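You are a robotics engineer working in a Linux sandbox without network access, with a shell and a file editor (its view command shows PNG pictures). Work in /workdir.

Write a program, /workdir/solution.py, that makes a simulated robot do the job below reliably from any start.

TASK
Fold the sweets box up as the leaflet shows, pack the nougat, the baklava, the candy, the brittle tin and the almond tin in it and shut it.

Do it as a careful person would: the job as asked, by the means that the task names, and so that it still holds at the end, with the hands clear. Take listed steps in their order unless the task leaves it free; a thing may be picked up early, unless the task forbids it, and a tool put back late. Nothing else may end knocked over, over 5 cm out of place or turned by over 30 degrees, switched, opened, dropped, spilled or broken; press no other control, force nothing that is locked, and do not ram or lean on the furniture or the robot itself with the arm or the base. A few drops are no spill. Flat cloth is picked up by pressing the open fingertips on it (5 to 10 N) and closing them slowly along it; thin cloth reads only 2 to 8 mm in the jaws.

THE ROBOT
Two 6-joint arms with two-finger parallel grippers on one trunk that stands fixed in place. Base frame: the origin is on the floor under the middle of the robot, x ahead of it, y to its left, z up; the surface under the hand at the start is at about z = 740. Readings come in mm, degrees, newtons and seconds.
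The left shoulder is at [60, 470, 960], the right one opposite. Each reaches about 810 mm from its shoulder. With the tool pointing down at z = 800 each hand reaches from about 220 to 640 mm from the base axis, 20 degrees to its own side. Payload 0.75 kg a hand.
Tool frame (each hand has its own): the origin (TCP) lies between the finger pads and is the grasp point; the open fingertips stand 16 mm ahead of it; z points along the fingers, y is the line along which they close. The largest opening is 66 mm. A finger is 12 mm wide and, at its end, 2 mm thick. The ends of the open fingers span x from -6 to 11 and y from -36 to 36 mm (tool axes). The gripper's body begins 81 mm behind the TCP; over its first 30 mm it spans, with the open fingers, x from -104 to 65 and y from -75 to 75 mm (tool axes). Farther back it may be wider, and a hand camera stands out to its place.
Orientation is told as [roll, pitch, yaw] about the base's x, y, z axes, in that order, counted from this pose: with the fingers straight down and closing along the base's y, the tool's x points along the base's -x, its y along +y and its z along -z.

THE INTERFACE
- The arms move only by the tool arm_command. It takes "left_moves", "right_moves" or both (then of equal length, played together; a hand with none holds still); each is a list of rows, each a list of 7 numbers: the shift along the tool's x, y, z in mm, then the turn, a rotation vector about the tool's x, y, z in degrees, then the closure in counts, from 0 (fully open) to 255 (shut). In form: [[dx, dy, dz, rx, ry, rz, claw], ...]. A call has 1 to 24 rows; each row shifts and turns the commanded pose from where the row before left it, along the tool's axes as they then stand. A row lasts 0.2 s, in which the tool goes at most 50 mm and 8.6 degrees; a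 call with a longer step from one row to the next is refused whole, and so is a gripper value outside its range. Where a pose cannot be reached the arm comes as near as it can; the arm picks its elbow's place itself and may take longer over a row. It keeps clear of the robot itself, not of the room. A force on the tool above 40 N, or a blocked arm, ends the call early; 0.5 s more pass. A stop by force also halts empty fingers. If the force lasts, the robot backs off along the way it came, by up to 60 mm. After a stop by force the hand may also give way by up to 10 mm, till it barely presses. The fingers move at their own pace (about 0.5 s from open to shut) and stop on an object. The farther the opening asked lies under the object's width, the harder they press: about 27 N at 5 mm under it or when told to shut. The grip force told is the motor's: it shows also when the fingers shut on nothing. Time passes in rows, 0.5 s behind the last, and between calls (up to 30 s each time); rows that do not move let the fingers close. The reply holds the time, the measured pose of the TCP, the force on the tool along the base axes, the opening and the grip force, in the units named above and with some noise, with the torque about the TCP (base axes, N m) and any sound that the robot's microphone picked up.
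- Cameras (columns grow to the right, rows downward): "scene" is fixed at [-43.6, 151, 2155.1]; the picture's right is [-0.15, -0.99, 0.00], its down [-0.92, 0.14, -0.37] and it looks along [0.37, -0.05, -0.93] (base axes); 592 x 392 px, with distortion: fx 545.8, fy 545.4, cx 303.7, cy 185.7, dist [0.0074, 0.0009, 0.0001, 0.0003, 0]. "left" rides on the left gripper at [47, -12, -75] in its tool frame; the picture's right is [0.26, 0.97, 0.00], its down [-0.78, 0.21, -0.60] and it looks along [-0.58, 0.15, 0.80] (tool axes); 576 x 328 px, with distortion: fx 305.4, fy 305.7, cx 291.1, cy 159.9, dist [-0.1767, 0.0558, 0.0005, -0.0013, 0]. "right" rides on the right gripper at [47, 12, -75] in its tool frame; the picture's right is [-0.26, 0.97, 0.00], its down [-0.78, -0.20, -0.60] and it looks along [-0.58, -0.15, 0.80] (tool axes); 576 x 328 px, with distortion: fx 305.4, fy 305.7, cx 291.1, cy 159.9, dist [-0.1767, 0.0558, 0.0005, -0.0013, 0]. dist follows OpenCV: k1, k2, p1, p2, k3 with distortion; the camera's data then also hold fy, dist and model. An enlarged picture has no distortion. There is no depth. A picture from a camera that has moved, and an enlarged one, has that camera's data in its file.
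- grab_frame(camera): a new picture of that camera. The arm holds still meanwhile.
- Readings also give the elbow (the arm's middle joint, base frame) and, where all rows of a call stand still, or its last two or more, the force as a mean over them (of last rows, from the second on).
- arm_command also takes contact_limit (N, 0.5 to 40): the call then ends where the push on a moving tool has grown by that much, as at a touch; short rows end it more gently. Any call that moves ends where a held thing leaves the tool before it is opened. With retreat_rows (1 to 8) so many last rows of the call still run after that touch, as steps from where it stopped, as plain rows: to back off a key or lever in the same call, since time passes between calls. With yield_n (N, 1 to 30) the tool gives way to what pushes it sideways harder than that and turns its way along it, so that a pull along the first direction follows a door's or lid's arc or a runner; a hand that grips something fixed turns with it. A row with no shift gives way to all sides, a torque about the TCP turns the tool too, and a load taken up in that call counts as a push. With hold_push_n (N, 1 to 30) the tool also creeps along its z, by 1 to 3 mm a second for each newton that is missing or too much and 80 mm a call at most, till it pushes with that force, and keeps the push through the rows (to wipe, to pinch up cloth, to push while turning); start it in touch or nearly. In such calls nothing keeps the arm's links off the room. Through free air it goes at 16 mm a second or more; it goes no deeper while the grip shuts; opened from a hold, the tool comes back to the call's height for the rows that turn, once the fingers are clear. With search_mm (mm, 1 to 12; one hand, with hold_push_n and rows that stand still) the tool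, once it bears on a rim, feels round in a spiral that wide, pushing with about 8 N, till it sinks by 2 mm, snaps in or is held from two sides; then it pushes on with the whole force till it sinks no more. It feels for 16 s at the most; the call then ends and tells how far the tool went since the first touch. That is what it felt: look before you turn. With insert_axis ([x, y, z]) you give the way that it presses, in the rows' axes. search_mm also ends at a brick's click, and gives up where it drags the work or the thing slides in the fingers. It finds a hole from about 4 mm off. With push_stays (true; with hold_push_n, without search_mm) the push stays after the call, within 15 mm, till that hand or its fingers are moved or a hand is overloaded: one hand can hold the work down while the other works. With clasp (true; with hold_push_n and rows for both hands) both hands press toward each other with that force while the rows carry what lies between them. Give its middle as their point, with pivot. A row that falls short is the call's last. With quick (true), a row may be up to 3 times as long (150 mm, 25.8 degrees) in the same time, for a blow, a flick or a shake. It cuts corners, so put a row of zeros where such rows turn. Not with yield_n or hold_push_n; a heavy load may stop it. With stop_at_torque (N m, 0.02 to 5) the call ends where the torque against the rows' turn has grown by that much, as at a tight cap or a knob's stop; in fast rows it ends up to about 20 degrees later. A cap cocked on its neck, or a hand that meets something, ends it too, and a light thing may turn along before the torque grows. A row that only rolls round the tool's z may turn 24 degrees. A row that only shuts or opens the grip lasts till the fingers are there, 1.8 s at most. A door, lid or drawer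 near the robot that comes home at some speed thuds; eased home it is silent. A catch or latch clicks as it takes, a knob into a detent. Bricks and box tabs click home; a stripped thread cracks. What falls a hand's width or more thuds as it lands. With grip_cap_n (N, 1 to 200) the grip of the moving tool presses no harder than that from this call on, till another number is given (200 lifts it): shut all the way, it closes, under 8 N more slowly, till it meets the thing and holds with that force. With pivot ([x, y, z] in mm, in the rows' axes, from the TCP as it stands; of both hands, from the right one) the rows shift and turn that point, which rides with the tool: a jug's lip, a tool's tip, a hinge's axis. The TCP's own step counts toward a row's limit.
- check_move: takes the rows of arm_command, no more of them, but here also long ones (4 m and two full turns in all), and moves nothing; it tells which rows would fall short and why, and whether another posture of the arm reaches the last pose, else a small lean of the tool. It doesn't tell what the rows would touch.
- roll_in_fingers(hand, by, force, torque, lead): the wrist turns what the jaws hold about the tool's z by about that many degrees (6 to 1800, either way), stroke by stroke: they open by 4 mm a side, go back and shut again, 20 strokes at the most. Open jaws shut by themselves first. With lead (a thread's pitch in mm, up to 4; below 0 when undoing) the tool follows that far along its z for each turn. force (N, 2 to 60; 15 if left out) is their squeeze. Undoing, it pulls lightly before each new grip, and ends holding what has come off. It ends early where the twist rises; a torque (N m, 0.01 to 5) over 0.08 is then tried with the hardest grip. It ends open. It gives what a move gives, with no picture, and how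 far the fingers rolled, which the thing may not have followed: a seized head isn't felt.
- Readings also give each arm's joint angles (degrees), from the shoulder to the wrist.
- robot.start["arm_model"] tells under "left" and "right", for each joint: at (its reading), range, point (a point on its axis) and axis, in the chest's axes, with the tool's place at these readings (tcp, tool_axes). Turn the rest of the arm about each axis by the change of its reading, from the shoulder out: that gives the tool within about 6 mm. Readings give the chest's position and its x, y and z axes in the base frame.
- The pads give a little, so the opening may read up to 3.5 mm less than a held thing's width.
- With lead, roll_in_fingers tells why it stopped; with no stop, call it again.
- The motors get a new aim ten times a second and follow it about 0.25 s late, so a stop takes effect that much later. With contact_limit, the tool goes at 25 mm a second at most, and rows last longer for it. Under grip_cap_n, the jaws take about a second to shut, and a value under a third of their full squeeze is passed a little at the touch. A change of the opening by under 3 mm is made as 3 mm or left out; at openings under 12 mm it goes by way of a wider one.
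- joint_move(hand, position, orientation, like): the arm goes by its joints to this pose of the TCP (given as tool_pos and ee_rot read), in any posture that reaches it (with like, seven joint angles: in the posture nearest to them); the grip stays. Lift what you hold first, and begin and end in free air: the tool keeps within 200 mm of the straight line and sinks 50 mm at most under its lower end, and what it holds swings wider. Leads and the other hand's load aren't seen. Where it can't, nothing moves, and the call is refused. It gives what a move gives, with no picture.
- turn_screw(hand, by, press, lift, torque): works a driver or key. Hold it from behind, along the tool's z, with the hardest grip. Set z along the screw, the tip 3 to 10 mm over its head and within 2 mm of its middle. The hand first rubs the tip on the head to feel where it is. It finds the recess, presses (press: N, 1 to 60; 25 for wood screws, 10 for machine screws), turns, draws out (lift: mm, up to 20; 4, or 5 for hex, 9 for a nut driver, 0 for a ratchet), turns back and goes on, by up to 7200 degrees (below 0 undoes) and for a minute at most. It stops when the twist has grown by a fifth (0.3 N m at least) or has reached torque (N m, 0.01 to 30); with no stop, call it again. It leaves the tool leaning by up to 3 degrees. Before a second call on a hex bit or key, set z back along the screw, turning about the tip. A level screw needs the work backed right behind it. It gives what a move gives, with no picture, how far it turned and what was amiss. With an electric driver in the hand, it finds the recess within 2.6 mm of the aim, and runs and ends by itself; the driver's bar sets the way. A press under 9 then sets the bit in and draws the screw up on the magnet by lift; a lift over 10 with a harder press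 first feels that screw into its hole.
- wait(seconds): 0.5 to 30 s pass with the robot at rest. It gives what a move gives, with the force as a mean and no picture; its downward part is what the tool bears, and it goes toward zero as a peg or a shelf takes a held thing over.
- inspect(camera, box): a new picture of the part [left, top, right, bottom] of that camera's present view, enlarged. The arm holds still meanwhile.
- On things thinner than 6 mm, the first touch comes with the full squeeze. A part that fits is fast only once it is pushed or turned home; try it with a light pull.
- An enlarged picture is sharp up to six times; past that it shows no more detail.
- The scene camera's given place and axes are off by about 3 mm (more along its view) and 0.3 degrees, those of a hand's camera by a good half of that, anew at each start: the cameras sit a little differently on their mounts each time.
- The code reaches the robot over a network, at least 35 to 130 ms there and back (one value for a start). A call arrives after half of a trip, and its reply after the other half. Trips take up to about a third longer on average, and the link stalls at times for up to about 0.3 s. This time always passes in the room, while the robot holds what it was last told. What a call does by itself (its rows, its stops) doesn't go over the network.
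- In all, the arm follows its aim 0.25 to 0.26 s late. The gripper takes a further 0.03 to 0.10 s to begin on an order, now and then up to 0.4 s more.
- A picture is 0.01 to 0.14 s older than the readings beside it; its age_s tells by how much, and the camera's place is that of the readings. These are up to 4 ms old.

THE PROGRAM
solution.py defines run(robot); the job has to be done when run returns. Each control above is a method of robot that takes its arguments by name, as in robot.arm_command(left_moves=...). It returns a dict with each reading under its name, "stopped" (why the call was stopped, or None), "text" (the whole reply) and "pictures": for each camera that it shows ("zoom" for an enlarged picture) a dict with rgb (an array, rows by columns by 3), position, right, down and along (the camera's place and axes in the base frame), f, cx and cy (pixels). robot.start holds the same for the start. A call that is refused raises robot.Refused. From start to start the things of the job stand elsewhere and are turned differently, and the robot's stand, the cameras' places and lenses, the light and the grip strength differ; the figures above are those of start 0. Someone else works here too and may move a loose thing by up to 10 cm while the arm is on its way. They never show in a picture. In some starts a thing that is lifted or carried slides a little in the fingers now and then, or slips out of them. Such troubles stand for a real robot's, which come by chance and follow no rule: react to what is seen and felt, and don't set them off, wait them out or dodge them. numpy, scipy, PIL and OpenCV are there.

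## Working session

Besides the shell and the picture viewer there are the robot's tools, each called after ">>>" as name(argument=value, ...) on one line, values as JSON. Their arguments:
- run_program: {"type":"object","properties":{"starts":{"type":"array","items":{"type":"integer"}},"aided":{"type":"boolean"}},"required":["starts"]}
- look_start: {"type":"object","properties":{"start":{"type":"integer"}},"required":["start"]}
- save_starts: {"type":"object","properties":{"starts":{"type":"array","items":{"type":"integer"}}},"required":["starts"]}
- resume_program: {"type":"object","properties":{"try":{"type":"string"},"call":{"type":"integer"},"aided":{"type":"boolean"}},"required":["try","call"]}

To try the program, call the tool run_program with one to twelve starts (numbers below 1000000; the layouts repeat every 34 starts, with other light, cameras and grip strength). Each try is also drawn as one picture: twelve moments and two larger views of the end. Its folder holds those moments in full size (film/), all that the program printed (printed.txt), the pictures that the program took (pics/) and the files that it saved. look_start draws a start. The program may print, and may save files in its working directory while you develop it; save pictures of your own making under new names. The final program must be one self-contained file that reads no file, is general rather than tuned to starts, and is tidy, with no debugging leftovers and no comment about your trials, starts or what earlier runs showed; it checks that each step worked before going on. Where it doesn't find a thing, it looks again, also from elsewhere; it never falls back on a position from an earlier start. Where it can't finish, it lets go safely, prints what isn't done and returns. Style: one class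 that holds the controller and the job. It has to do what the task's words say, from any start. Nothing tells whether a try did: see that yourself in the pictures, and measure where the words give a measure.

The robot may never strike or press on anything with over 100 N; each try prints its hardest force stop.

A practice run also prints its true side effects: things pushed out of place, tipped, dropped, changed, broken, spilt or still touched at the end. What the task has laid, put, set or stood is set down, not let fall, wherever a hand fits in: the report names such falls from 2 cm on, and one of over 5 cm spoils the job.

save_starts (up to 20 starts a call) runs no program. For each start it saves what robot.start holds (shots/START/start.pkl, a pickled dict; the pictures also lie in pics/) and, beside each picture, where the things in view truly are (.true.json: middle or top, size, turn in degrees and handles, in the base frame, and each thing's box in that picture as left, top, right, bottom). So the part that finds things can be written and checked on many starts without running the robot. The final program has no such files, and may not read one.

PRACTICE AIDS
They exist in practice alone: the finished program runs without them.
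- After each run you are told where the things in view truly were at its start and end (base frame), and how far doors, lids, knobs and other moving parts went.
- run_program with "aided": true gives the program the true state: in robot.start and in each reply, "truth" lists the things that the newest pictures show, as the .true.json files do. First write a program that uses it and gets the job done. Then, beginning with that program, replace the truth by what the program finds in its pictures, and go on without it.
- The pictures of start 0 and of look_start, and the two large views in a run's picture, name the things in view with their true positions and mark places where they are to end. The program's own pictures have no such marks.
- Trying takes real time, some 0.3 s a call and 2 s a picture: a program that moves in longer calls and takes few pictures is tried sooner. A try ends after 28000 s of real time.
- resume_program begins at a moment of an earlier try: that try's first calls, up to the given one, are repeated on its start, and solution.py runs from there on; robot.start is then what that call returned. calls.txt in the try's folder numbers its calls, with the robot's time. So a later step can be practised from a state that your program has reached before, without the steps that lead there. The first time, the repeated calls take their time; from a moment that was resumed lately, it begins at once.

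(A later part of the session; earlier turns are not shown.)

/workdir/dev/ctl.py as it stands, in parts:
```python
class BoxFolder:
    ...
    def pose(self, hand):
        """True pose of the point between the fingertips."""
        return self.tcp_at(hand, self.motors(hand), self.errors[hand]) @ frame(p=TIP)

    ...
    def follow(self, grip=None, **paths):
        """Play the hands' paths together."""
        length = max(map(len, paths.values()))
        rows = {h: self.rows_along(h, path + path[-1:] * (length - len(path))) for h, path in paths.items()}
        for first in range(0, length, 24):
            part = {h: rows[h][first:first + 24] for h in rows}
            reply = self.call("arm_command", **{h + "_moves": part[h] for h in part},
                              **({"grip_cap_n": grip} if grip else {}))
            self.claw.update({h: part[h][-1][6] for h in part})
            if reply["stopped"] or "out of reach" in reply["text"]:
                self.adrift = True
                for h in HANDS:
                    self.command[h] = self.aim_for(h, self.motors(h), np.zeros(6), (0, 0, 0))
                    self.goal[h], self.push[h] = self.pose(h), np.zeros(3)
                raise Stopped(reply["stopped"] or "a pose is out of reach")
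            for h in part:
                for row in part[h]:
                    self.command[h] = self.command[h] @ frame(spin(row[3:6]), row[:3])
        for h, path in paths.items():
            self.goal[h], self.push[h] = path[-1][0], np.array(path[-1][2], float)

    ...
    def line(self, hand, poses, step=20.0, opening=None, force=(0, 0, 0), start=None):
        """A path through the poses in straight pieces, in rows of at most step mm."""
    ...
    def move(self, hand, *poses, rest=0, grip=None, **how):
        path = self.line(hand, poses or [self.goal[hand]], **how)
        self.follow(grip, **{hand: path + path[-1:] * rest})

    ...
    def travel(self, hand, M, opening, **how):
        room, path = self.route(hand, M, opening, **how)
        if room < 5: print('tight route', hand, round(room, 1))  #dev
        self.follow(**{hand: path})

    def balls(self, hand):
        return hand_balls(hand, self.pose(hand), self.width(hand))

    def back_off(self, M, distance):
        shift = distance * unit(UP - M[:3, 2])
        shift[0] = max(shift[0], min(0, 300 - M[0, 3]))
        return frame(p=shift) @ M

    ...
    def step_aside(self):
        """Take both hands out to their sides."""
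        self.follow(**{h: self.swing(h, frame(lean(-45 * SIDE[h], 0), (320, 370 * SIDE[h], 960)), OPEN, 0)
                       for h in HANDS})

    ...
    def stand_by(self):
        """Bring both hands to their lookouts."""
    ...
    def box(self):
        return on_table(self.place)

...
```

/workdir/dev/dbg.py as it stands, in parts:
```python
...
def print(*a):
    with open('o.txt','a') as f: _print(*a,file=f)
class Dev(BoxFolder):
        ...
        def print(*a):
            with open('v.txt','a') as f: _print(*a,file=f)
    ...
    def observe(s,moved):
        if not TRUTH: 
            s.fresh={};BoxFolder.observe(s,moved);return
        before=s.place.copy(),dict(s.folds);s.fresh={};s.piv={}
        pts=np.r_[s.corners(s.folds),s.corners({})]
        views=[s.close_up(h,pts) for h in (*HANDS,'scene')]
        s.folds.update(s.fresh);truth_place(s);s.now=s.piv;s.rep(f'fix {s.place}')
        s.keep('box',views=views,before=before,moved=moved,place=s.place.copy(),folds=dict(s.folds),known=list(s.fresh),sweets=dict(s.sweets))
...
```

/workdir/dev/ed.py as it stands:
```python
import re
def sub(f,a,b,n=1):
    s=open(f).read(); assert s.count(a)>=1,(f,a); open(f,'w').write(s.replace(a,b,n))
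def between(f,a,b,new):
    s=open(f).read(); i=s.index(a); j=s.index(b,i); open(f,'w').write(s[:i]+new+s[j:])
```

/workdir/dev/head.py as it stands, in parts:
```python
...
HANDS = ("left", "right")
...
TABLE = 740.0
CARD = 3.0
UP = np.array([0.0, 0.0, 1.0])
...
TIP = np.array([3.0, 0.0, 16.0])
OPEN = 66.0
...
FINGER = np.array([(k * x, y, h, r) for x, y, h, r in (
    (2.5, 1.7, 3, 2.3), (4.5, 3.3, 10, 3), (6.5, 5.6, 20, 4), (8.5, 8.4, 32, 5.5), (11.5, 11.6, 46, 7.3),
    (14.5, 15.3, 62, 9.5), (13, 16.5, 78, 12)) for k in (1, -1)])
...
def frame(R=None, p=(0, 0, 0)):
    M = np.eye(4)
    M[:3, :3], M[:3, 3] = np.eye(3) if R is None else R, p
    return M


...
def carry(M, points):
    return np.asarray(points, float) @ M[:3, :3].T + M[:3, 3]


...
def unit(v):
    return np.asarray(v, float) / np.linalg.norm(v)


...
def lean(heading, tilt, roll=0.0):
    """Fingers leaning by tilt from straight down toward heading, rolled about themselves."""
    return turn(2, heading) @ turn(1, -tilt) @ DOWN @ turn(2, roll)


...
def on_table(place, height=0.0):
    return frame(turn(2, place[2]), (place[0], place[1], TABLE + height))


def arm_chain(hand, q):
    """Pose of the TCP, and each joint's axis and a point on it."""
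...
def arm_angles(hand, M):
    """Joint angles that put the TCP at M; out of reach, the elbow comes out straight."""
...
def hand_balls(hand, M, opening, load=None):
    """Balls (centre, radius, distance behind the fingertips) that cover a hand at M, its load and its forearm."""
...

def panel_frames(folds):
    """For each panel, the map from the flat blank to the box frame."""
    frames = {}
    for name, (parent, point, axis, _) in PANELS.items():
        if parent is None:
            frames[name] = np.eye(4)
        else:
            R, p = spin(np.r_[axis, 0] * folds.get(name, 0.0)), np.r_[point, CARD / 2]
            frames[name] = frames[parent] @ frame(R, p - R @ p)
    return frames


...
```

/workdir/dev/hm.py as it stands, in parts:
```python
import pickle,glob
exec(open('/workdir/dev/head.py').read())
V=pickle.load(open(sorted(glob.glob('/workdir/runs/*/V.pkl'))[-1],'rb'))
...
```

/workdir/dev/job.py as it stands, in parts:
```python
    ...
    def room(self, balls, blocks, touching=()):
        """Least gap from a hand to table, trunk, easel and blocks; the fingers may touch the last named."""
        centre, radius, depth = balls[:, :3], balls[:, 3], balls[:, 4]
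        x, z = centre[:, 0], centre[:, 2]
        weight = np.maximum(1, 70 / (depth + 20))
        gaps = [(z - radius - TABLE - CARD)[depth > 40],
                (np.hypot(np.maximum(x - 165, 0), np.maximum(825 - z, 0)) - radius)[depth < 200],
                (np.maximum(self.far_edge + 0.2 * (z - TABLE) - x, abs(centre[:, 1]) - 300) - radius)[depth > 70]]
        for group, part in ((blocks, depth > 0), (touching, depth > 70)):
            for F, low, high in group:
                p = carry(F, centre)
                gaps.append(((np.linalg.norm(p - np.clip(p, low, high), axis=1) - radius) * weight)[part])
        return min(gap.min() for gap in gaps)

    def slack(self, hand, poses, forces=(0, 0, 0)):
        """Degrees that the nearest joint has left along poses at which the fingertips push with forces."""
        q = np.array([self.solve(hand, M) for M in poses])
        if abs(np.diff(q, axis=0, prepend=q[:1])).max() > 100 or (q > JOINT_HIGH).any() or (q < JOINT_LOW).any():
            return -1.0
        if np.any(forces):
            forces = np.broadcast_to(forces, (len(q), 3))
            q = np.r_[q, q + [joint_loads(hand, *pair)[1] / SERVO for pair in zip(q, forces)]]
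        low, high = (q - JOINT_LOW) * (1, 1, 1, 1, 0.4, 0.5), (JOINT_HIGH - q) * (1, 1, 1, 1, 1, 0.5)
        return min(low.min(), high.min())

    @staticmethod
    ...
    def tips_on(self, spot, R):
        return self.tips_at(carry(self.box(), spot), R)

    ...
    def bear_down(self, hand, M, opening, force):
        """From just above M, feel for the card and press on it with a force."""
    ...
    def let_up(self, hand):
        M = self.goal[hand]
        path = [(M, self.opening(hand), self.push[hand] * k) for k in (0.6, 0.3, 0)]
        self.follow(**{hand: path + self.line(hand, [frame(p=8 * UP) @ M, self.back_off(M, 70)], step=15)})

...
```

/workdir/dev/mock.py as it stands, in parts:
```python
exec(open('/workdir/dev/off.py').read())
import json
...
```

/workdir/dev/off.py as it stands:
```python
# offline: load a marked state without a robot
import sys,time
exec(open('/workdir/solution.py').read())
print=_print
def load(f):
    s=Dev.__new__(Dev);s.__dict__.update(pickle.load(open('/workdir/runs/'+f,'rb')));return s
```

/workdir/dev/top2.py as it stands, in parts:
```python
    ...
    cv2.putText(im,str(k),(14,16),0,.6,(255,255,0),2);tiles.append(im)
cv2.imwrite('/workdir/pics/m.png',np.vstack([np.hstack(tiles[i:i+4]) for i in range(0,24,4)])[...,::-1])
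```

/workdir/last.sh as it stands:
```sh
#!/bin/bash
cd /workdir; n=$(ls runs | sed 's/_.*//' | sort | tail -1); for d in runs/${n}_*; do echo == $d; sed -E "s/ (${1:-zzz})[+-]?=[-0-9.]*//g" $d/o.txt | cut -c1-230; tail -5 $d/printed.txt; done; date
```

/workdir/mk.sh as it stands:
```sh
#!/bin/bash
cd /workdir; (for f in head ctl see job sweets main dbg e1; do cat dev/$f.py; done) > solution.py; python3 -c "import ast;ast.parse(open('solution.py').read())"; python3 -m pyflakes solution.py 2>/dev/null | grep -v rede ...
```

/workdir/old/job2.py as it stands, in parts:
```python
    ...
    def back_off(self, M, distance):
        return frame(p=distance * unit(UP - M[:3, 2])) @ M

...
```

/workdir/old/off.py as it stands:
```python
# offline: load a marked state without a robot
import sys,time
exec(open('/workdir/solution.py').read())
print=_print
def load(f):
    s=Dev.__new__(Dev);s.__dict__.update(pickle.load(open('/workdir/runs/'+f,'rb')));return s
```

```bash
cd /workdir && ./last.sh | cut -c1-400; python3 - <<'EOF'
import pickle,re,collections
o=pickle.load(open('/workdir/runs/051_start0/chk.pkl','rb'))
print(collections.Counter(re.sub(r'[-0-9.]+','#',t)[:260] for _,_,t in o).most_common(8))
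EOF
```

```text
== runs/051_start0
left hand would fall short: row 1, 2 (row 1: joint 4 at its end (1 is at the shoulder); short by 95.0 mm and 65.0 degrees; no clear posture reaches the last pose from here)
left hand would fall short: row 2 (row 2: the arm would meet the robot's body; short by 151.0 mm and 0.0 degrees; no clear posture reaches the last pose from here)
every row is in reach
left hand would fall short: row 2 (row 2: the arm would meet the robot's body; short by 142.0 mm and 0.0 degrees; no clear posture reaches the last pose from here)
left hand would fall short: row 2 (row 2: the arm would meet the robot's body; short by 43.0 mm and 0.0 degrees; no clear posture reaches the last pose from here)
33 fix [482.1 -75.1  25.3]  | 482 -75 741 25.0  
:
  File "solution.py", line 1546, in run
    try: exp(s)
         ~~~^^^
  File "solution.py", line 1587, in exp
    s.travel(h,frame(p=12*UP)@A,op);s.bear_down(h,A,op,-force*UP);a=s.pose(h)[:3,3]
                                    ~~~~~~~~~~~^^^^^^^^^^^^^^^^^^
  File "solution.py", line 859, in bear_down
    self.follow(**{hand: self.line(hand, [M], step=3) + [(M, opening, (0, 0, -6, push[3]))]})
    ~~~~~~~~~~~^^^^^^^^^^^^^^^^^^^^^^^^^^^^^^^^^^^^^^^^^^^^^^^^^^^^^^^^^^^^^^^^^^^^^^^^^^^^^^
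  File "solution.py", line 367, in follow
    rows = {h: self.rows_along(h, path + path[-1:] * (length - len(path))) for h, path in paths.items()}
               ~~~~~~~~~~~~~~~^^^^^^^^^^^^^^^^^^^^^^^^^^^^^^^^^^^^^^^^^^^^
  File "solution.py", line 354, in rows_along
    raise Failed(f"the {hand} hand cannot reach where it has to go")
<run_path>.Failed: the right hand cannot reach where it has to go

MARK end call 37 t 78.8 real 98
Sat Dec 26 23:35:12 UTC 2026
[("left hand would fall short: row # (row #: the arm would meet the robot's body; short by # mm and # degrees; no clear posture reaches the last pose from here)", 286), ('every row is in reach', 134), ('left hand would fall short: row #, # (row #: joint # at its end (# is at the shoulder); short by # mm and # degrees; no clear posture reaches the last pose from here)', 17), ('left hand would fall short: row #, # (row #: joint # at its end (# is at the shoulder); short by # mm and # degrees; another posture of the arm reaches the last pose)', 3), ('left hand would fall short: row # (row #: joint # at its end (# is at the shoulder); short by # mm and # degrees; another posture of the arm reaches the last pose)', 3), ("left hand would fall short: row #, # (row #: the arm can't take that pose from this posture; short by # mm and # degrees; no clear posture reaches the last pose from here)", 3), ('left hand would fall short: row # (row #: joint # at its end (# is at the shoulder); short by # mm and # degrees; no clear posture reaches the last pose from here)', 2), ("left hand would fall short: row # (row #: the arm would meet the robot's body; short by # mm and # degrees; no clear posture reaches the last pose from here; it does with the tool turned by [#, #, #] degrees about the base axes)", 1)]
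```

```bash
cd /workdir && cat > /tmp/a.py <<'EOF'
exec(open('/workdir/dev/off.py').read())
import re,matplotlib;matplotlib.use('Agg');import matplotlib.pyplot as plt
o=pickle.load(open('/workdir/runs/051_start0/chk.pkl','rb'))
rows=[]
for A,B,t in o:
    m=re.search(r"short: row 2 \(row 2: the arm would meet the robot's body; short by ([0-9.]+)",t)
    if m: M=frame(p=(float(m[1]),0,0))@B;hit=1
    elif 'every row' in t: M=B;hit=0
    else: continue
    q=arm_angles('left',M);_,ax,pts=arm_chain('left',q)
    rows.append((hit,M,pts[2],pts[3]))
pickle.dump(rows,open('/tmp/rows.pkl','wb'))
f,a=plt.subplots(2,3,figsize=(16,10))
for j,(nm,get) in enumerate((('wrist',lambda r:r[3]),('mid-hand(-110)',lambda r:carry(r[1],(0,0,-110))),('tcp',lambda r:r[1][:3,3]))):
    for hit,c in ((1,'r'),(0,'g')):
        P=np.array([get(r) for r in rows if r[0]==hit]);a[0,j].plot(P[:,1],P[:,0],c+'.');a[1,j].plot(P[:,0],P[:,2],c+'.')
    a[0,j].set_title(nm+' y,x');a[1,j].set_title('x,z');a[0,j].grid();a[1,j].grid()
plt.tight_layout();plt.savefig('/workdir/pics/m.png',dpi=70)
EOF
python3 /tmp/a.py
```

```text
Traceback (most recent call last):
  File "/tmp/a.py", line 2, in <module>
    import re,matplotlib;matplotlib.use('Agg');import matplotlib.pyplot as plt
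    ^^^^^^^^^^^^^^^^^^^^
ModuleNotFoundError: No module named 'matplotlib'
```

View /workdir/pics/m.png

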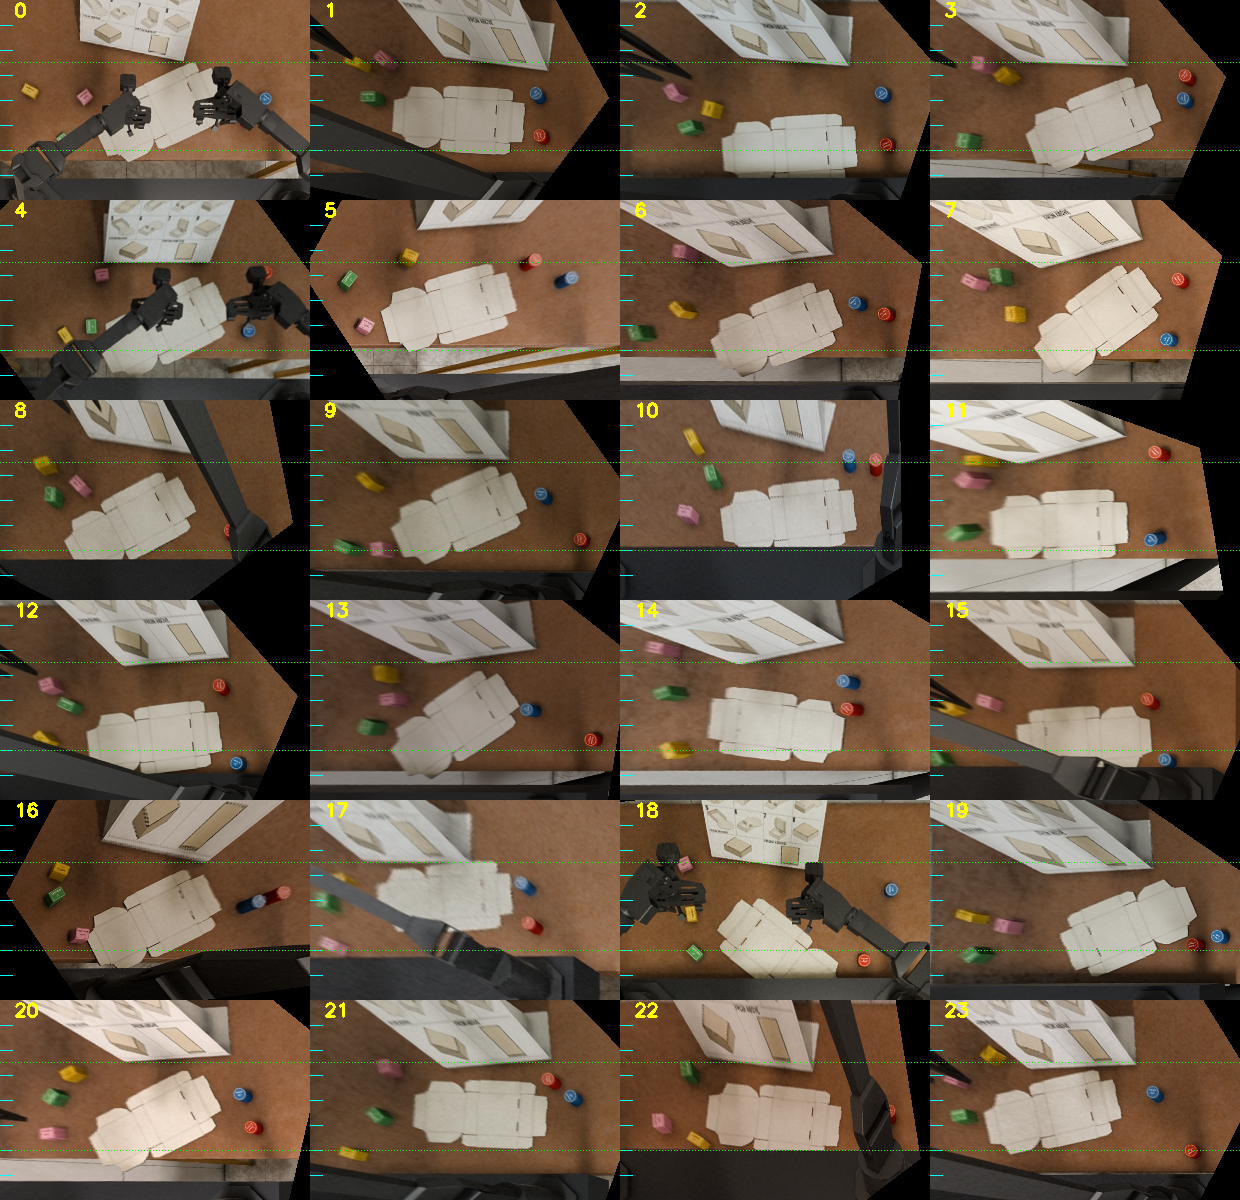

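```bash
cd /workdir && cat > /tmp/a.py <<'EOF'
exec(open('/workdir/dev/off.py').read())
import re
o=pickle.load(open('/workdir/runs/051_start0/chk.pkl','rb'))
rows=[]
for A,B,t in o:
    m=re.search(r"short: row 2 \(row 2: the arm would meet the robot's body; short by ([0-9.]+)",t)
    if m: M=frame(p=(float(m[1]),0,0))@B;hit=1
    elif 'every row' in t: M=B;hit=0
    else: continue
    rows.append((hit,hand_balls('left',M@frame(p=TIP),66),M))
hit=np.array([r[0] for r in rows])==1;B=np.array([r[1] for r in rows])
n0=2*len(FINGER);grp=np.r_[[0]*n0,[1]*14,2,2,3,3,4,5,6,[7]*6]
def gaps(x):
    X0,z0,z1,Y0=x[:4];p=B[...,:3]
    d=np.linalg.norm(p-np.clip(p,(-200,-Y0,z0),(X0,Y0,z1)),axis=2)-np.maximum(0,np.minimum(X0-p[...,0],np.minimum(p[...,2]-z0,z1-p[...,2])))
    return d-B[...,3]-x[4:][grp]
def res(x):
    g=gaps(x).min(1);return np.r_[np.where(hit,g,np.minimum(g,0)),x[4:]*0.05]
for z0,z1 in((825,1100),(825,960),(860,1000)):
  f=least_squares(res,np.r_[165,z0,z1,500,np.zeros(8)],loss='soft_l1',f_scale=3)
  r=f.fun[:len(hit)];print(f.x,np.percentile(r[hit],[2,10,50,90,98]),np.sort(r[~hit])[:5],np.bincount(grp[gaps(f.x).argmin(1)][hit]))
g=gaps(f.x);k=g.argmin(1)
for i in np.argsort(-abs(r))[:14]: print(hit[i],round(r[i]),grp[k[i]],B[i,k[i],:3],rows[i][2][:3,3],B[i,-7,:3])
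EOF
python3 /tmp/a.py
```

```text
[  227.9   788.3   963.    500.  -1121.7   -54.8   -65.9  -111.    -55.2   -78.6   -89.4   -30.1] [-32.4 -18.   -0.   13.7  28.6] [0. 0. 0. 0. 0.] [  0 188  36  15  10   6   0  32]
[262.  832.3 872.6 570.1 -25.8 -33.8 -33.9 -46.6 -39.  -62.9 -33.6  26.6] [-9.  -4.4 -0.2  3.4  4.9] [0. 0. 0. 0. 0.] [148  61   3  14  54   0   0   7]
[258.4 836.3 868.7 295.7 -21.8 -29.8 -29.9 -42.6 -35.  -46.6 -20.6  29.6] [-9.  -4.4 -0.2  3.4  4.9] [0. 0. 0. 0. 0.] [148  61   3  14  54   2   1   4]
True -16 7 [166.3  22.3 918.4] [321.   28.7 755. ] [175.8 -11.6 886.5]
True -13 4 [238.3  10.2 852. ] [294.   37.5 755. ] [201.4   1.9 928.7]
True -12 4 [238.5 128.  853.4] [265.  181.6 755. ] [206.1  91.1 923.4]
True -12 4 [223.7  67.4 851.3] [195.   11.1 755. ] [257.6 108.2 918.3]
True 10 7 [233.4  -1.1 943.9] [ 333.  -118.3  755. ] [250.8 -41.5 920.4]
True 9 1 [243.2  22.4 841.6] [287.   -7.8 770. ] [214.3  12.3 955.3]
True -9 4 [231.5 124.7 848.6] [314. 108. 770.] [162.1 138.7 896.5]
True -9 4 [244.3  46.4 856.5] [286.   11.4 755. ] [214.1  84.7 926.7]
True -9 4 [227.1  55.8 856.7] [301.   38.8 770. ] [175.3  81.5 919.6]
True -8 4 [241.4 136.1 857.3] [219.   88.3 755. ] [245.8 167.2 936.9]
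True -8 4 [225.8 171.1 847.4] [272. 222. 755.] [179.8 134.3 909.4]
True -8 4 [242.3  64.9 847.3] [216.  -16.2 770. ] [249.5 122.9 909.8]
True -8 4 [228.3  59.4 857.8] [275.   36.8 755. ] [181.7  74.5 927.9]
True -8 4 [239.9 270.2 857.9] [222.  221.6 755. ] [240.4 303.  936.8]
```

```bash
cd /workdir && ls runs/050_start3/film | head -20; python3 -c "
import cv2
a=cv2.imread('runs/050_start3/film.png');print(a.shape)
cv2.imwrite('pics/m.png',a[a.shape[0]*55//100:])"
```

```text
00_0s.png
01_27s.png
02_50s.png
03_68s.png
04_95s.png
05_121s.png
06_146s.png
07_185s.png
08_233s.png
09_291s.png
10_371s.png
11_442s.png
(1000, 1280, 3)
```

View /workdir/pics/m.png

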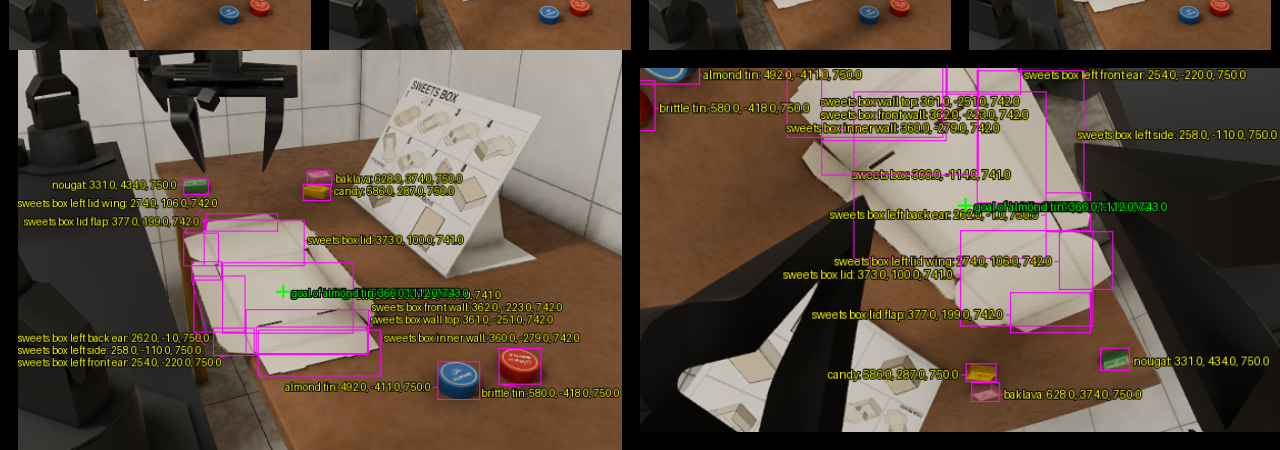

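```bash
cd /workdir && cat >> /tmp/a.py <<'EOF'
print('---')
def gaps(x):
    X0,z0,z1,c=x[:4];p=B[...,:3]
    d=np.hypot(np.maximum(p[...,0]-X0,0),np.maximum(0,np.maximum(z0-p[...,2],p[...,2]-z1)))
    return d-B[...,3]-c-np.r_[0,x[4:]][grp]
def res(x):
    g=gaps(x).min(1);return np.r_[np.where(hit,g,np.minimum(g,0)),x[4:]*0.3]
for X0 in (180,220):
  f=least_squares(res,np.r_[X0,850,860,20,np.zeros(7)],loss='soft_l1',f_scale=3)
  r=f.fun[:len(hit)];print(f.x,np.percentile(r[hit],[0,2,10,50,90,98,100]),np.sort(r[~hit])[:5],np.bincount(grp[gaps(f.x).argmin(1)][hit]))
g=gaps(f.x);k=g.argmin(1)
for i in np.argsort(-r)[:8]: print(hit[i],round(r[i]),grp[k[i]],B[i,k[i],:3],rows[i][2][:3,3],B[i,-7,:3])
print('free',[(rows[i][2][:3,3]) for i in np.flatnonzero(~hit)[:12]])
EOF
python3 /tmp/a.py | sed -n '/---/,$p'
```

```text
---
[198.3 803.8 855.7  -9.   -5.8  -7.  -22.5   1.7 -21.7  -1.6   0. ] [-8.4 -3.  -3.  -0.2  5.   5.  12.5] [0. 0. 0. 0. 0.] [205  35  18  16   7   3   3]
[273.2 880.9 821.8  23.7  -7.1  -9.1 -21.6 -21.6 -24.6  -0.2   0. ] [-7.8 -5.5 -3.1 -0.4  3.6  8.3  9.5] [0. 0. 0. 0. 0.] [148  92   3  13  26   5]
True 10 4 [226.4 107.9 865.4] [256.  121.8 755. ] [192.8  92.8 942.5]
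True 9 1 [271.   -6.9 839.8] [250.  -15.5 755. ] [262.8  41.4 946.3]
True 9 1 [196.5  99.4 840.4] [258.   86.8 755. ] [256.3  73.8 954.6]
True 9 4 [225.  153.  864.7] [191.  160.9 755. ] [262.7 146.7 941.2]
True 9 1 [275.1 113.  840.6] [256.  116.8 755. ] [248.7 109.3 954.8]
True 9 1 [271.9 153.1 840.6] [258.  132.1 755. ] [252.4 132.9 954.9]
True 8 1 [274.9 176.4 841.2] [252.  212.9 755. ] [242.6 211.5 954.8]
True 8 1 [273.  -28.7 841.3] [219.    0.7 755. ] [268.1  57.5 940.4]
free [array([130. , -14.6, 950. ]), array([130. , 169.1, 950. ]), array([ 130.,   97., 1020.]), array([130. , -24.5, 950. ]), array([130. ,  76.8, 950. ]), array([ 130. ,   81.3, 1020. ]), array([130. , 180.1, 950. ]), array([ 130. ,  143.1, 1020. ]), array([130. ,  58.7, 950. ]), array([ 130. ,  150.9, 1020. ]), array([ 130. ,  210.2, 1020. ]), array([130. ,  44.7, 950. ])]
```

```bash
cd /workdir && cat >> /tmp/a.py <<'EOF'
S=2;img=np.full((500*S,400*S,3),255,np.uint8)
for b in B:
    for x,y,z,r,d in b:
        if y<330: cv2.circle(img,(int(x*S),int((1150-z)*S)),int(r*S),(200,200,200) if d<290 else (230,200,170),-1)
for b in B:
    for x,y,z,r,d in b:
        if d<150: cv2.circle(img,(int(x*S),int((1150-z)*S)),int(r*S),(120,120,120),-1)
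for x in range(0,400,50): cv2.line(img,(x*S,0),(x*S,1000),(0,0,255),1);cv2.putText(img,str(x),(x*S+2,990),0,.5,(0,0,255))
for z in range(700,1150,50): cv2.line(img,(0,(1150-z)*S),(800,(1150-z)*S),(0,0,255),1);cv2.putText(img,str(z),(2,(1150-z)*S-2),0,.5,(0,0,255))
cv2.imwrite('/workdir/pics/m.png',img[300:])
EOF
python3 /tmp/a.py >/dev/null
```

```text
(no output)
```

View /workdir/pics/m.png

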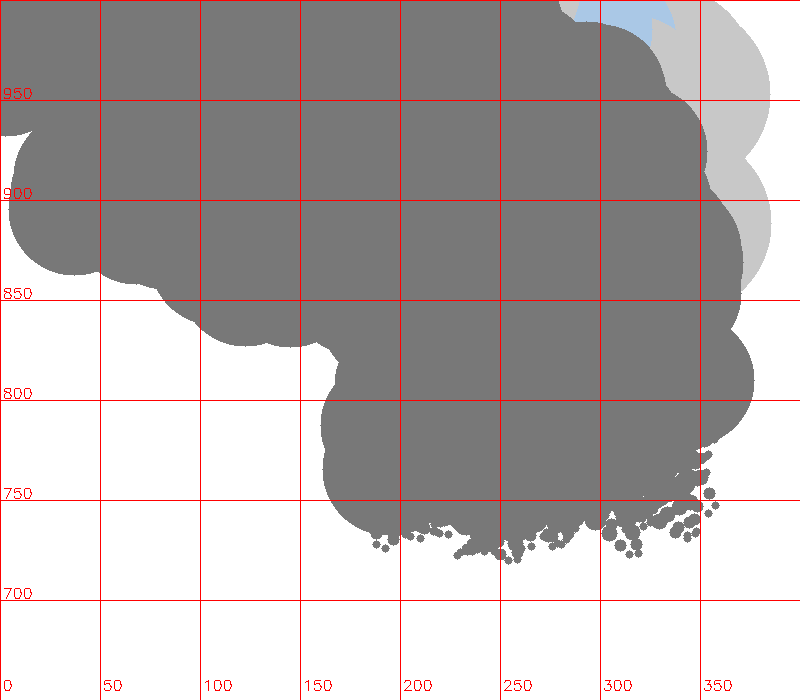

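```bash
cd /workdir && cat >> /tmp/a.py <<'EOF'
print('===')
def gaps(x):
    X0,z1=x[:2];p=B[...,:3]
    d=np.hypot(np.maximum(p[...,0]-X0,0),np.maximum(0,p[...,2]-z1))
    return d-B[...,3]-x[2:][grp]
def res(x):
    g=gaps(x).min(1);return np.r_[np.where(hit,g,np.minimum(g,0)),x[2:]*0.05]
for X0,z1 in ((185,850),(150,830),(170,870)):
  f=least_squares(res,np.r_[X0,z1,np.zeros(8)],loss='soft_l1',f_scale=3)
  r=f.fun[:len(hit)];print(f.x,np.percentile(r[hit],[0,2,10,50,90,98,100]),np.sort(r[~hit])[:5],np.bincount(grp[gaps(f.x).argmin(1)][hit]))
g=gaps(f.x);k=g.argmin(1)
for i in np.argsort(-abs(r))[:10]: print(hit[i],round(r[i]),grp[k[i]],B[i,k[i],:3],rows[i][2][:3,3],B[i,-7,:3])
EOF
python3 /tmp/a.py | sed -n '/===/,$p'
```

```text
===
[186.2 839.4  -3.4  -9.2 -11.7 -19.7   0.  -11.7   0.    0. ] [-7.9 -5.8 -3.9  0.4  2.5  6.6  9.4] [0. 0. 0. 0. 0.] [192  47  26  19   0   3]
[172.7 827.7   9.6   5.6   2.6  -4.9   0.    3.8   0.    0. ] [-9.  -6.3 -3.3 -0.   3.6  5.7  8.1] [0. 0. 0. 0. 0.] [188  52  26  19   0   2]
[219.2 910.5 -11.9 -14.9 -16.  -33.  -31.9 -44.  -46.  -29.8] [-0.1 -0.1 -0.1 -0.1 -0.   1.8  4.6] [0. 0. 0. 0. 0.] [248  12   6  15   0   4   2]
True 5 0 [156.5 105.6 901.4] [168.  123.5 850. ] [ 294.6  145.1 1003.4]
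True 3 1 [219.8 238.  913.9] [166. 221. 850.] [ 293.   244.  1002.8]
True 2 0 [167.1 208.2 909.9] [170.  176.9 850. ] [ 285.7  168.5 1013. ]
True 2 0 [167.8  91.4 900.2] [215.   93.6 850. ] [ 231.1   79.5 1048.9]
True 2 0 [156.5 195.4 907.9] [166.  229.1 850. ] [ 266.7  225.5 1022.8]
True 2 0 [218.  267.2 862.9] [175.  214.9 850. ] [ 281.3  264.5 1012. ]
True 2 0 [187.  198.5 912.1] [209.  243.7 850. ] [ 232.6  231.1 1048.2]
True 1 0 [190.3 105.1 911.6] [193.   52.6 850. ] [ 196.9   55.4 1050. ]
True 1 0 [202.4 117.5 911.4] [197.  168.4 850. ] [ 214.4  167.6 1049.3]
True 1 0 [162.9  17.  911.3] [188.   61.8 850. ] [ 182.7   62.2 1050. ]
```

```bash
cd /workdir && cat > /tmp/p2.py <<'EOF'
exec(open('/workdir/dev/ed.py').read())
C='/workdir/dev/ctl.py';J='/workdir/dev/job.py';H='/workdir/dev/head.py'
sub(C,'''                for h in HANDS:
                    self.command[h] = self.aim_for''','''                for h in HANDS if "now the measured one" in reply["text"] else part:
                    self.command[h] = self.aim_for''')
sub(C,'''        shift = distance * unit(UP - M[:3, 2])
        shift[0] = max(shift[0], min(0, 300 - M[0, 3]))
        return frame(p=shift) @ M''','''        return frame(p=distance * unit(UP - M[:3, 2])) @ M''')
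sub(H,'def panel_frames(','''def trunk_gap(balls):
    return (np.linalg.norm(np.maximum(balls[:, (0, 2)] - TRUNK, 0), axis=1) - balls[:, 3]).min(keepdims=True)


def panel_frames(''')
sub(H,'SERVO =','TRUNK = (182.0, 837.0)\nSERVO =')
sub(J,'''                (np.hypot(np.maximum(x - 165, 0), np.maximum(825 - z, 0)) - radius)[depth < 200],
''','''                trunk_gap(balls) + 10,
''')
sub(J,'''        gaps = [(z - radius - TABLE - CARD)[depth > 40],
                trunk_gap(balls) + 10,
''','''        gaps = [(z - radius - TABLE - CARD)[depth > 40], trunk_gap(balls) + 10,
''')
sub(J,'''        return min(low.min(), high.min())
''','''        near = [hand_balls(hand, arm_chain(hand, a)[0] @ frame(p=TIP), OPEN) for a, M in zip(q, poses) if M[0, 3] < 380]
        return min(low.min(), high.min(), *(trunk_gap(balls)[0] / 2 for balls in near))
''')
sub(J,'"""Degrees that the nearest joint has left along poses at which the fingertips push with forces."""','"""How far the joints keep from their limits, and the arm from the trunk, while the fingertips push."""')
EOF
python3 /tmp/p2.py
cat > dev/e1.py <<'EOF'
STATE='050_start0/step1.pkl';TRUTH=True
def exp(s):
    h='right';sgn=1
    s.stand_by();s.observe([]);s.step_aside()
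    for op,tilt,force,roll in ((66,0,7,0),(0,0,7,0),(66,20,7,0),(0,20,7,0),(0,20,14,0),(0,8,7,0),(30,0,4,0),(0,0,12,0),(0,20,7,90),(0,8,7,90)):
        p0=s.place.copy()
        A=max((s.tips_on((0,50,CARD),lean(a,tilt,r+roll)) for a in range(0,360,15) for r in(0,180)),key=lambda M:s.slack(h,[M]));d=sgn*40*s.box()[:3,1];sgn=-sgn
        s.travel(h,frame(p=12*UP)@A,op);s.bear_down(h,A,op,-force*UP);a=s.pose(h)[:3,3]
        s.move(h,frame(p=d)@s.goal[h],step=5,force=-force*UP+2*unit(d),rest=2);b=s.pose(h)[:3,3];F=s.reply[h+'_contact_force']
        s.let_up(h);s.stand_by();s.observe([]);s.step_aside()
        print('DRAG',op,tilt,roll,force,'hand',b-a,'card',carry(s.box(),(0,50,0))-carry(on_table(p0),(0,50,0)),F)
EOF
./mk.sh
```

```text
(no output)
```

>>> resume_program(try="050_start0", call=30, aided=true)

```text
start 0: the program ran to its end; ended at 66 s after 15 calls; force stops 0; side effects: gift box is still touched; picture: runs/052_start0/film.png
truly, at the start (base frame, mm): sweets box middle [482.0, -75.0, 741.0], turned 25.0 degrees; nougat middle [338.0, 371.0, 750.0], turned -142.0 degrees; sweets box inside top [481.0, -74.0, 743.0], turned 25.0 degrees; baklava middle [515.0, 290.0, 750.0], turned 128.0 degrees; candy middle [539.0, 509.0, 750.0], turned 62.0 degrees; brittle tin middle [419.0, -350.0, 750.0], turned 176.0 degrees; almond tin middle [504.0, -422.0, 750.0], turned 51.0 degrees; sweets box lid middle [391.0, 118.0, 741.0], turned to 0.0 degrees (shut 90.0, open 0.0); sweets box left lid wing middle [300.0, 78.0, 741.0], turned to 0.0 degrees (shut 90.0, open 0.0); sweets box lid flap middle [348.0, 207.0, 741.0], turned to 0.0 degrees (shut 90.0, open 0.0); sweets box right lid wing middle [479.0, 163.0, 741.0], turned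 to 0.0 degrees (shut 90.0, open 0.0); sweets box back wall middle [435.0, 24.0, 741.0], turned to -0.0 degrees (shut 90.0, open 0.0); sweets box left back ear middle [337.0, -24.0, 741.0], turned to 0.0 degrees (shut 90.0, open 0.0); sweets box left side middle [383.0, -122.0, 741.0], turned to 0.0 degrees (shut 90.0, open 0.0); sweets box right back ear middle [534.0, 70.0, 741.0], turned to 0.0 degrees (shut 90.0, open 0.0); sweets box left front ear middle [431.0, -221.0, 741.0], turned to -0.0 degrees (shut 90.0, open 0.0)
truly, at the end (base frame, mm): sweets box middle [482.0, -75.0, 741.0], turned 25.0 degrees; nougat middle [338.0, 371.0, 750.0], turned -142.0 degrees; sweets box inside top [481.0, -74.0, 743.0], turned 25.0 degrees; baklava middle [515.0, 290.0, 750.0], turned 128.0 degrees; candy middle [539.0, 509.0, 750.0], turned 62.0 degrees; brittle tin middle [419.0, -350.0, 750.0], turned 176.0 degrees; almond tin middle [504.0, -422.0, 750.0], turned 51.0 degrees; sweets box back wall middle [435.0, 24.0, 741.0], turned to 0.0 degrees (shut 90.0, open 0.0); sweets box left side middle [383.0, -122.0, 741.0], turned to 0.0 degrees (shut 90.0, open 0.0); sweets box left back ear middle [337.0, -24.0, 742.0], turned to 0.0 degrees (shut 90.0, open 0.0); sweets box right side middle [581.0, -29.0, 741.0], turned to 0.0 degrees (shut 90.0, open 0.0); sweets box right back ear middle [534.0, 70.0, 742.0], turned to 0.0 degrees (shut 90.0, open 0.0); sweets box front wall middle [529.0, -174.0, 741.0], turned to -0.0 degrees (shut 90.0, open 0.0); sweets box lid middle [391.0, 118.0, 742.0], turned to -0.0 degrees (shut 90.0, open 0.0); sweets box wall top middle [541.0, -200.0, 742.0], turned to -0.0 degrees (shut 90.0, open 0.0); sweets box left front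 ear middle [431.0, -221.0, 742.0], turned to -0.0 degrees (shut 90.0, open 0.0)
truly, parts that move: sweets box lid turns from 90 (shut) to 0 (open) degrees: 0 at the start, 0 to 0 on the way, -0 at the end; sweets box left lid wing turns from 90 (shut) to 0 (open) degrees: 0 at the start, 0 to 0 on the way, 0 at the end; sweets box lid flap turns from 90 (shut) to 0 (open) degrees: 0 at the start, 0 to 0 on the way, 0 at the end; sweets box right lid wing turns from 90 (shut) to 0 (open) degrees: 0 at the start, 0 to 0 on the way, 0 at the end; sweets box back wall turns from 90 (shut) to 0 (open) degrees: -0 at the start, -0 to -0 on the way, 0 at the end; sweets box left back ear turns from 90 (shut) to 0 (open) degrees: 0 at the start, 0 to 0 on the way, 0 at the end; sweets box left side turns from 90 (shut) to 0 (open) degrees: 0 at the start, 0 to 0 on the way, 0 at the end; sweets box right back ear turns from 90 (shut) to 0 (open) degrees: 0 at the start, 0 to 0 on the way, 0 at the end
```

```bash
cd /workdir && ./last.sh | grep -v fix | cut -c1-200
```

```text
== runs/052_start0
aceback (most recent call last):
  File "solution.py", line 1549, in run
    try: exp(s)
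         ~~~^^^
  File "solution.py", line 1576, in exp
    s.move(h,frame(p=d)@s.goal[h],step=5,force=-force*UP+2*unit(d),rest=2);b=s.pose(h)[:3,3];F=s.reply[h+'_contact_force']
    ~~~~~~^^^^^^^^^^^^^^^^^^^^^^^^^^^^^^^^^^^^^^^^^^^^^^^^^^^^^^^^^^^^^^^^
  File "solution.py", line 409, in move
    self.follow(grip, **{hand: path + path[-1:] * rest})
    ~~~~~~~~~~~^^^^^^^^^^^^^^^^^^^^^^^^^^^^^^^^^^^^^^^^^
  File "solution.py", line 372, in follow
    rows = {h: self.rows_along(h, path + path[-1:] * (length - len(path))) for h, path in paths.items()}
               ~~~~~~~~~~~~~~~^^^^^^^^^^^^^^^^^^^^^^^^^^^^^^^^^^^^^^^^^^^^
  File "solution.py", line 359, in rows_along
    raise Failed(f"the {hand} hand cannot reach where it has to go")
<run_path>.Failed: the right hand cannot reach where it has to go

MARK end call 45 t 65.8 real 12
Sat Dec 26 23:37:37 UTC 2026
```

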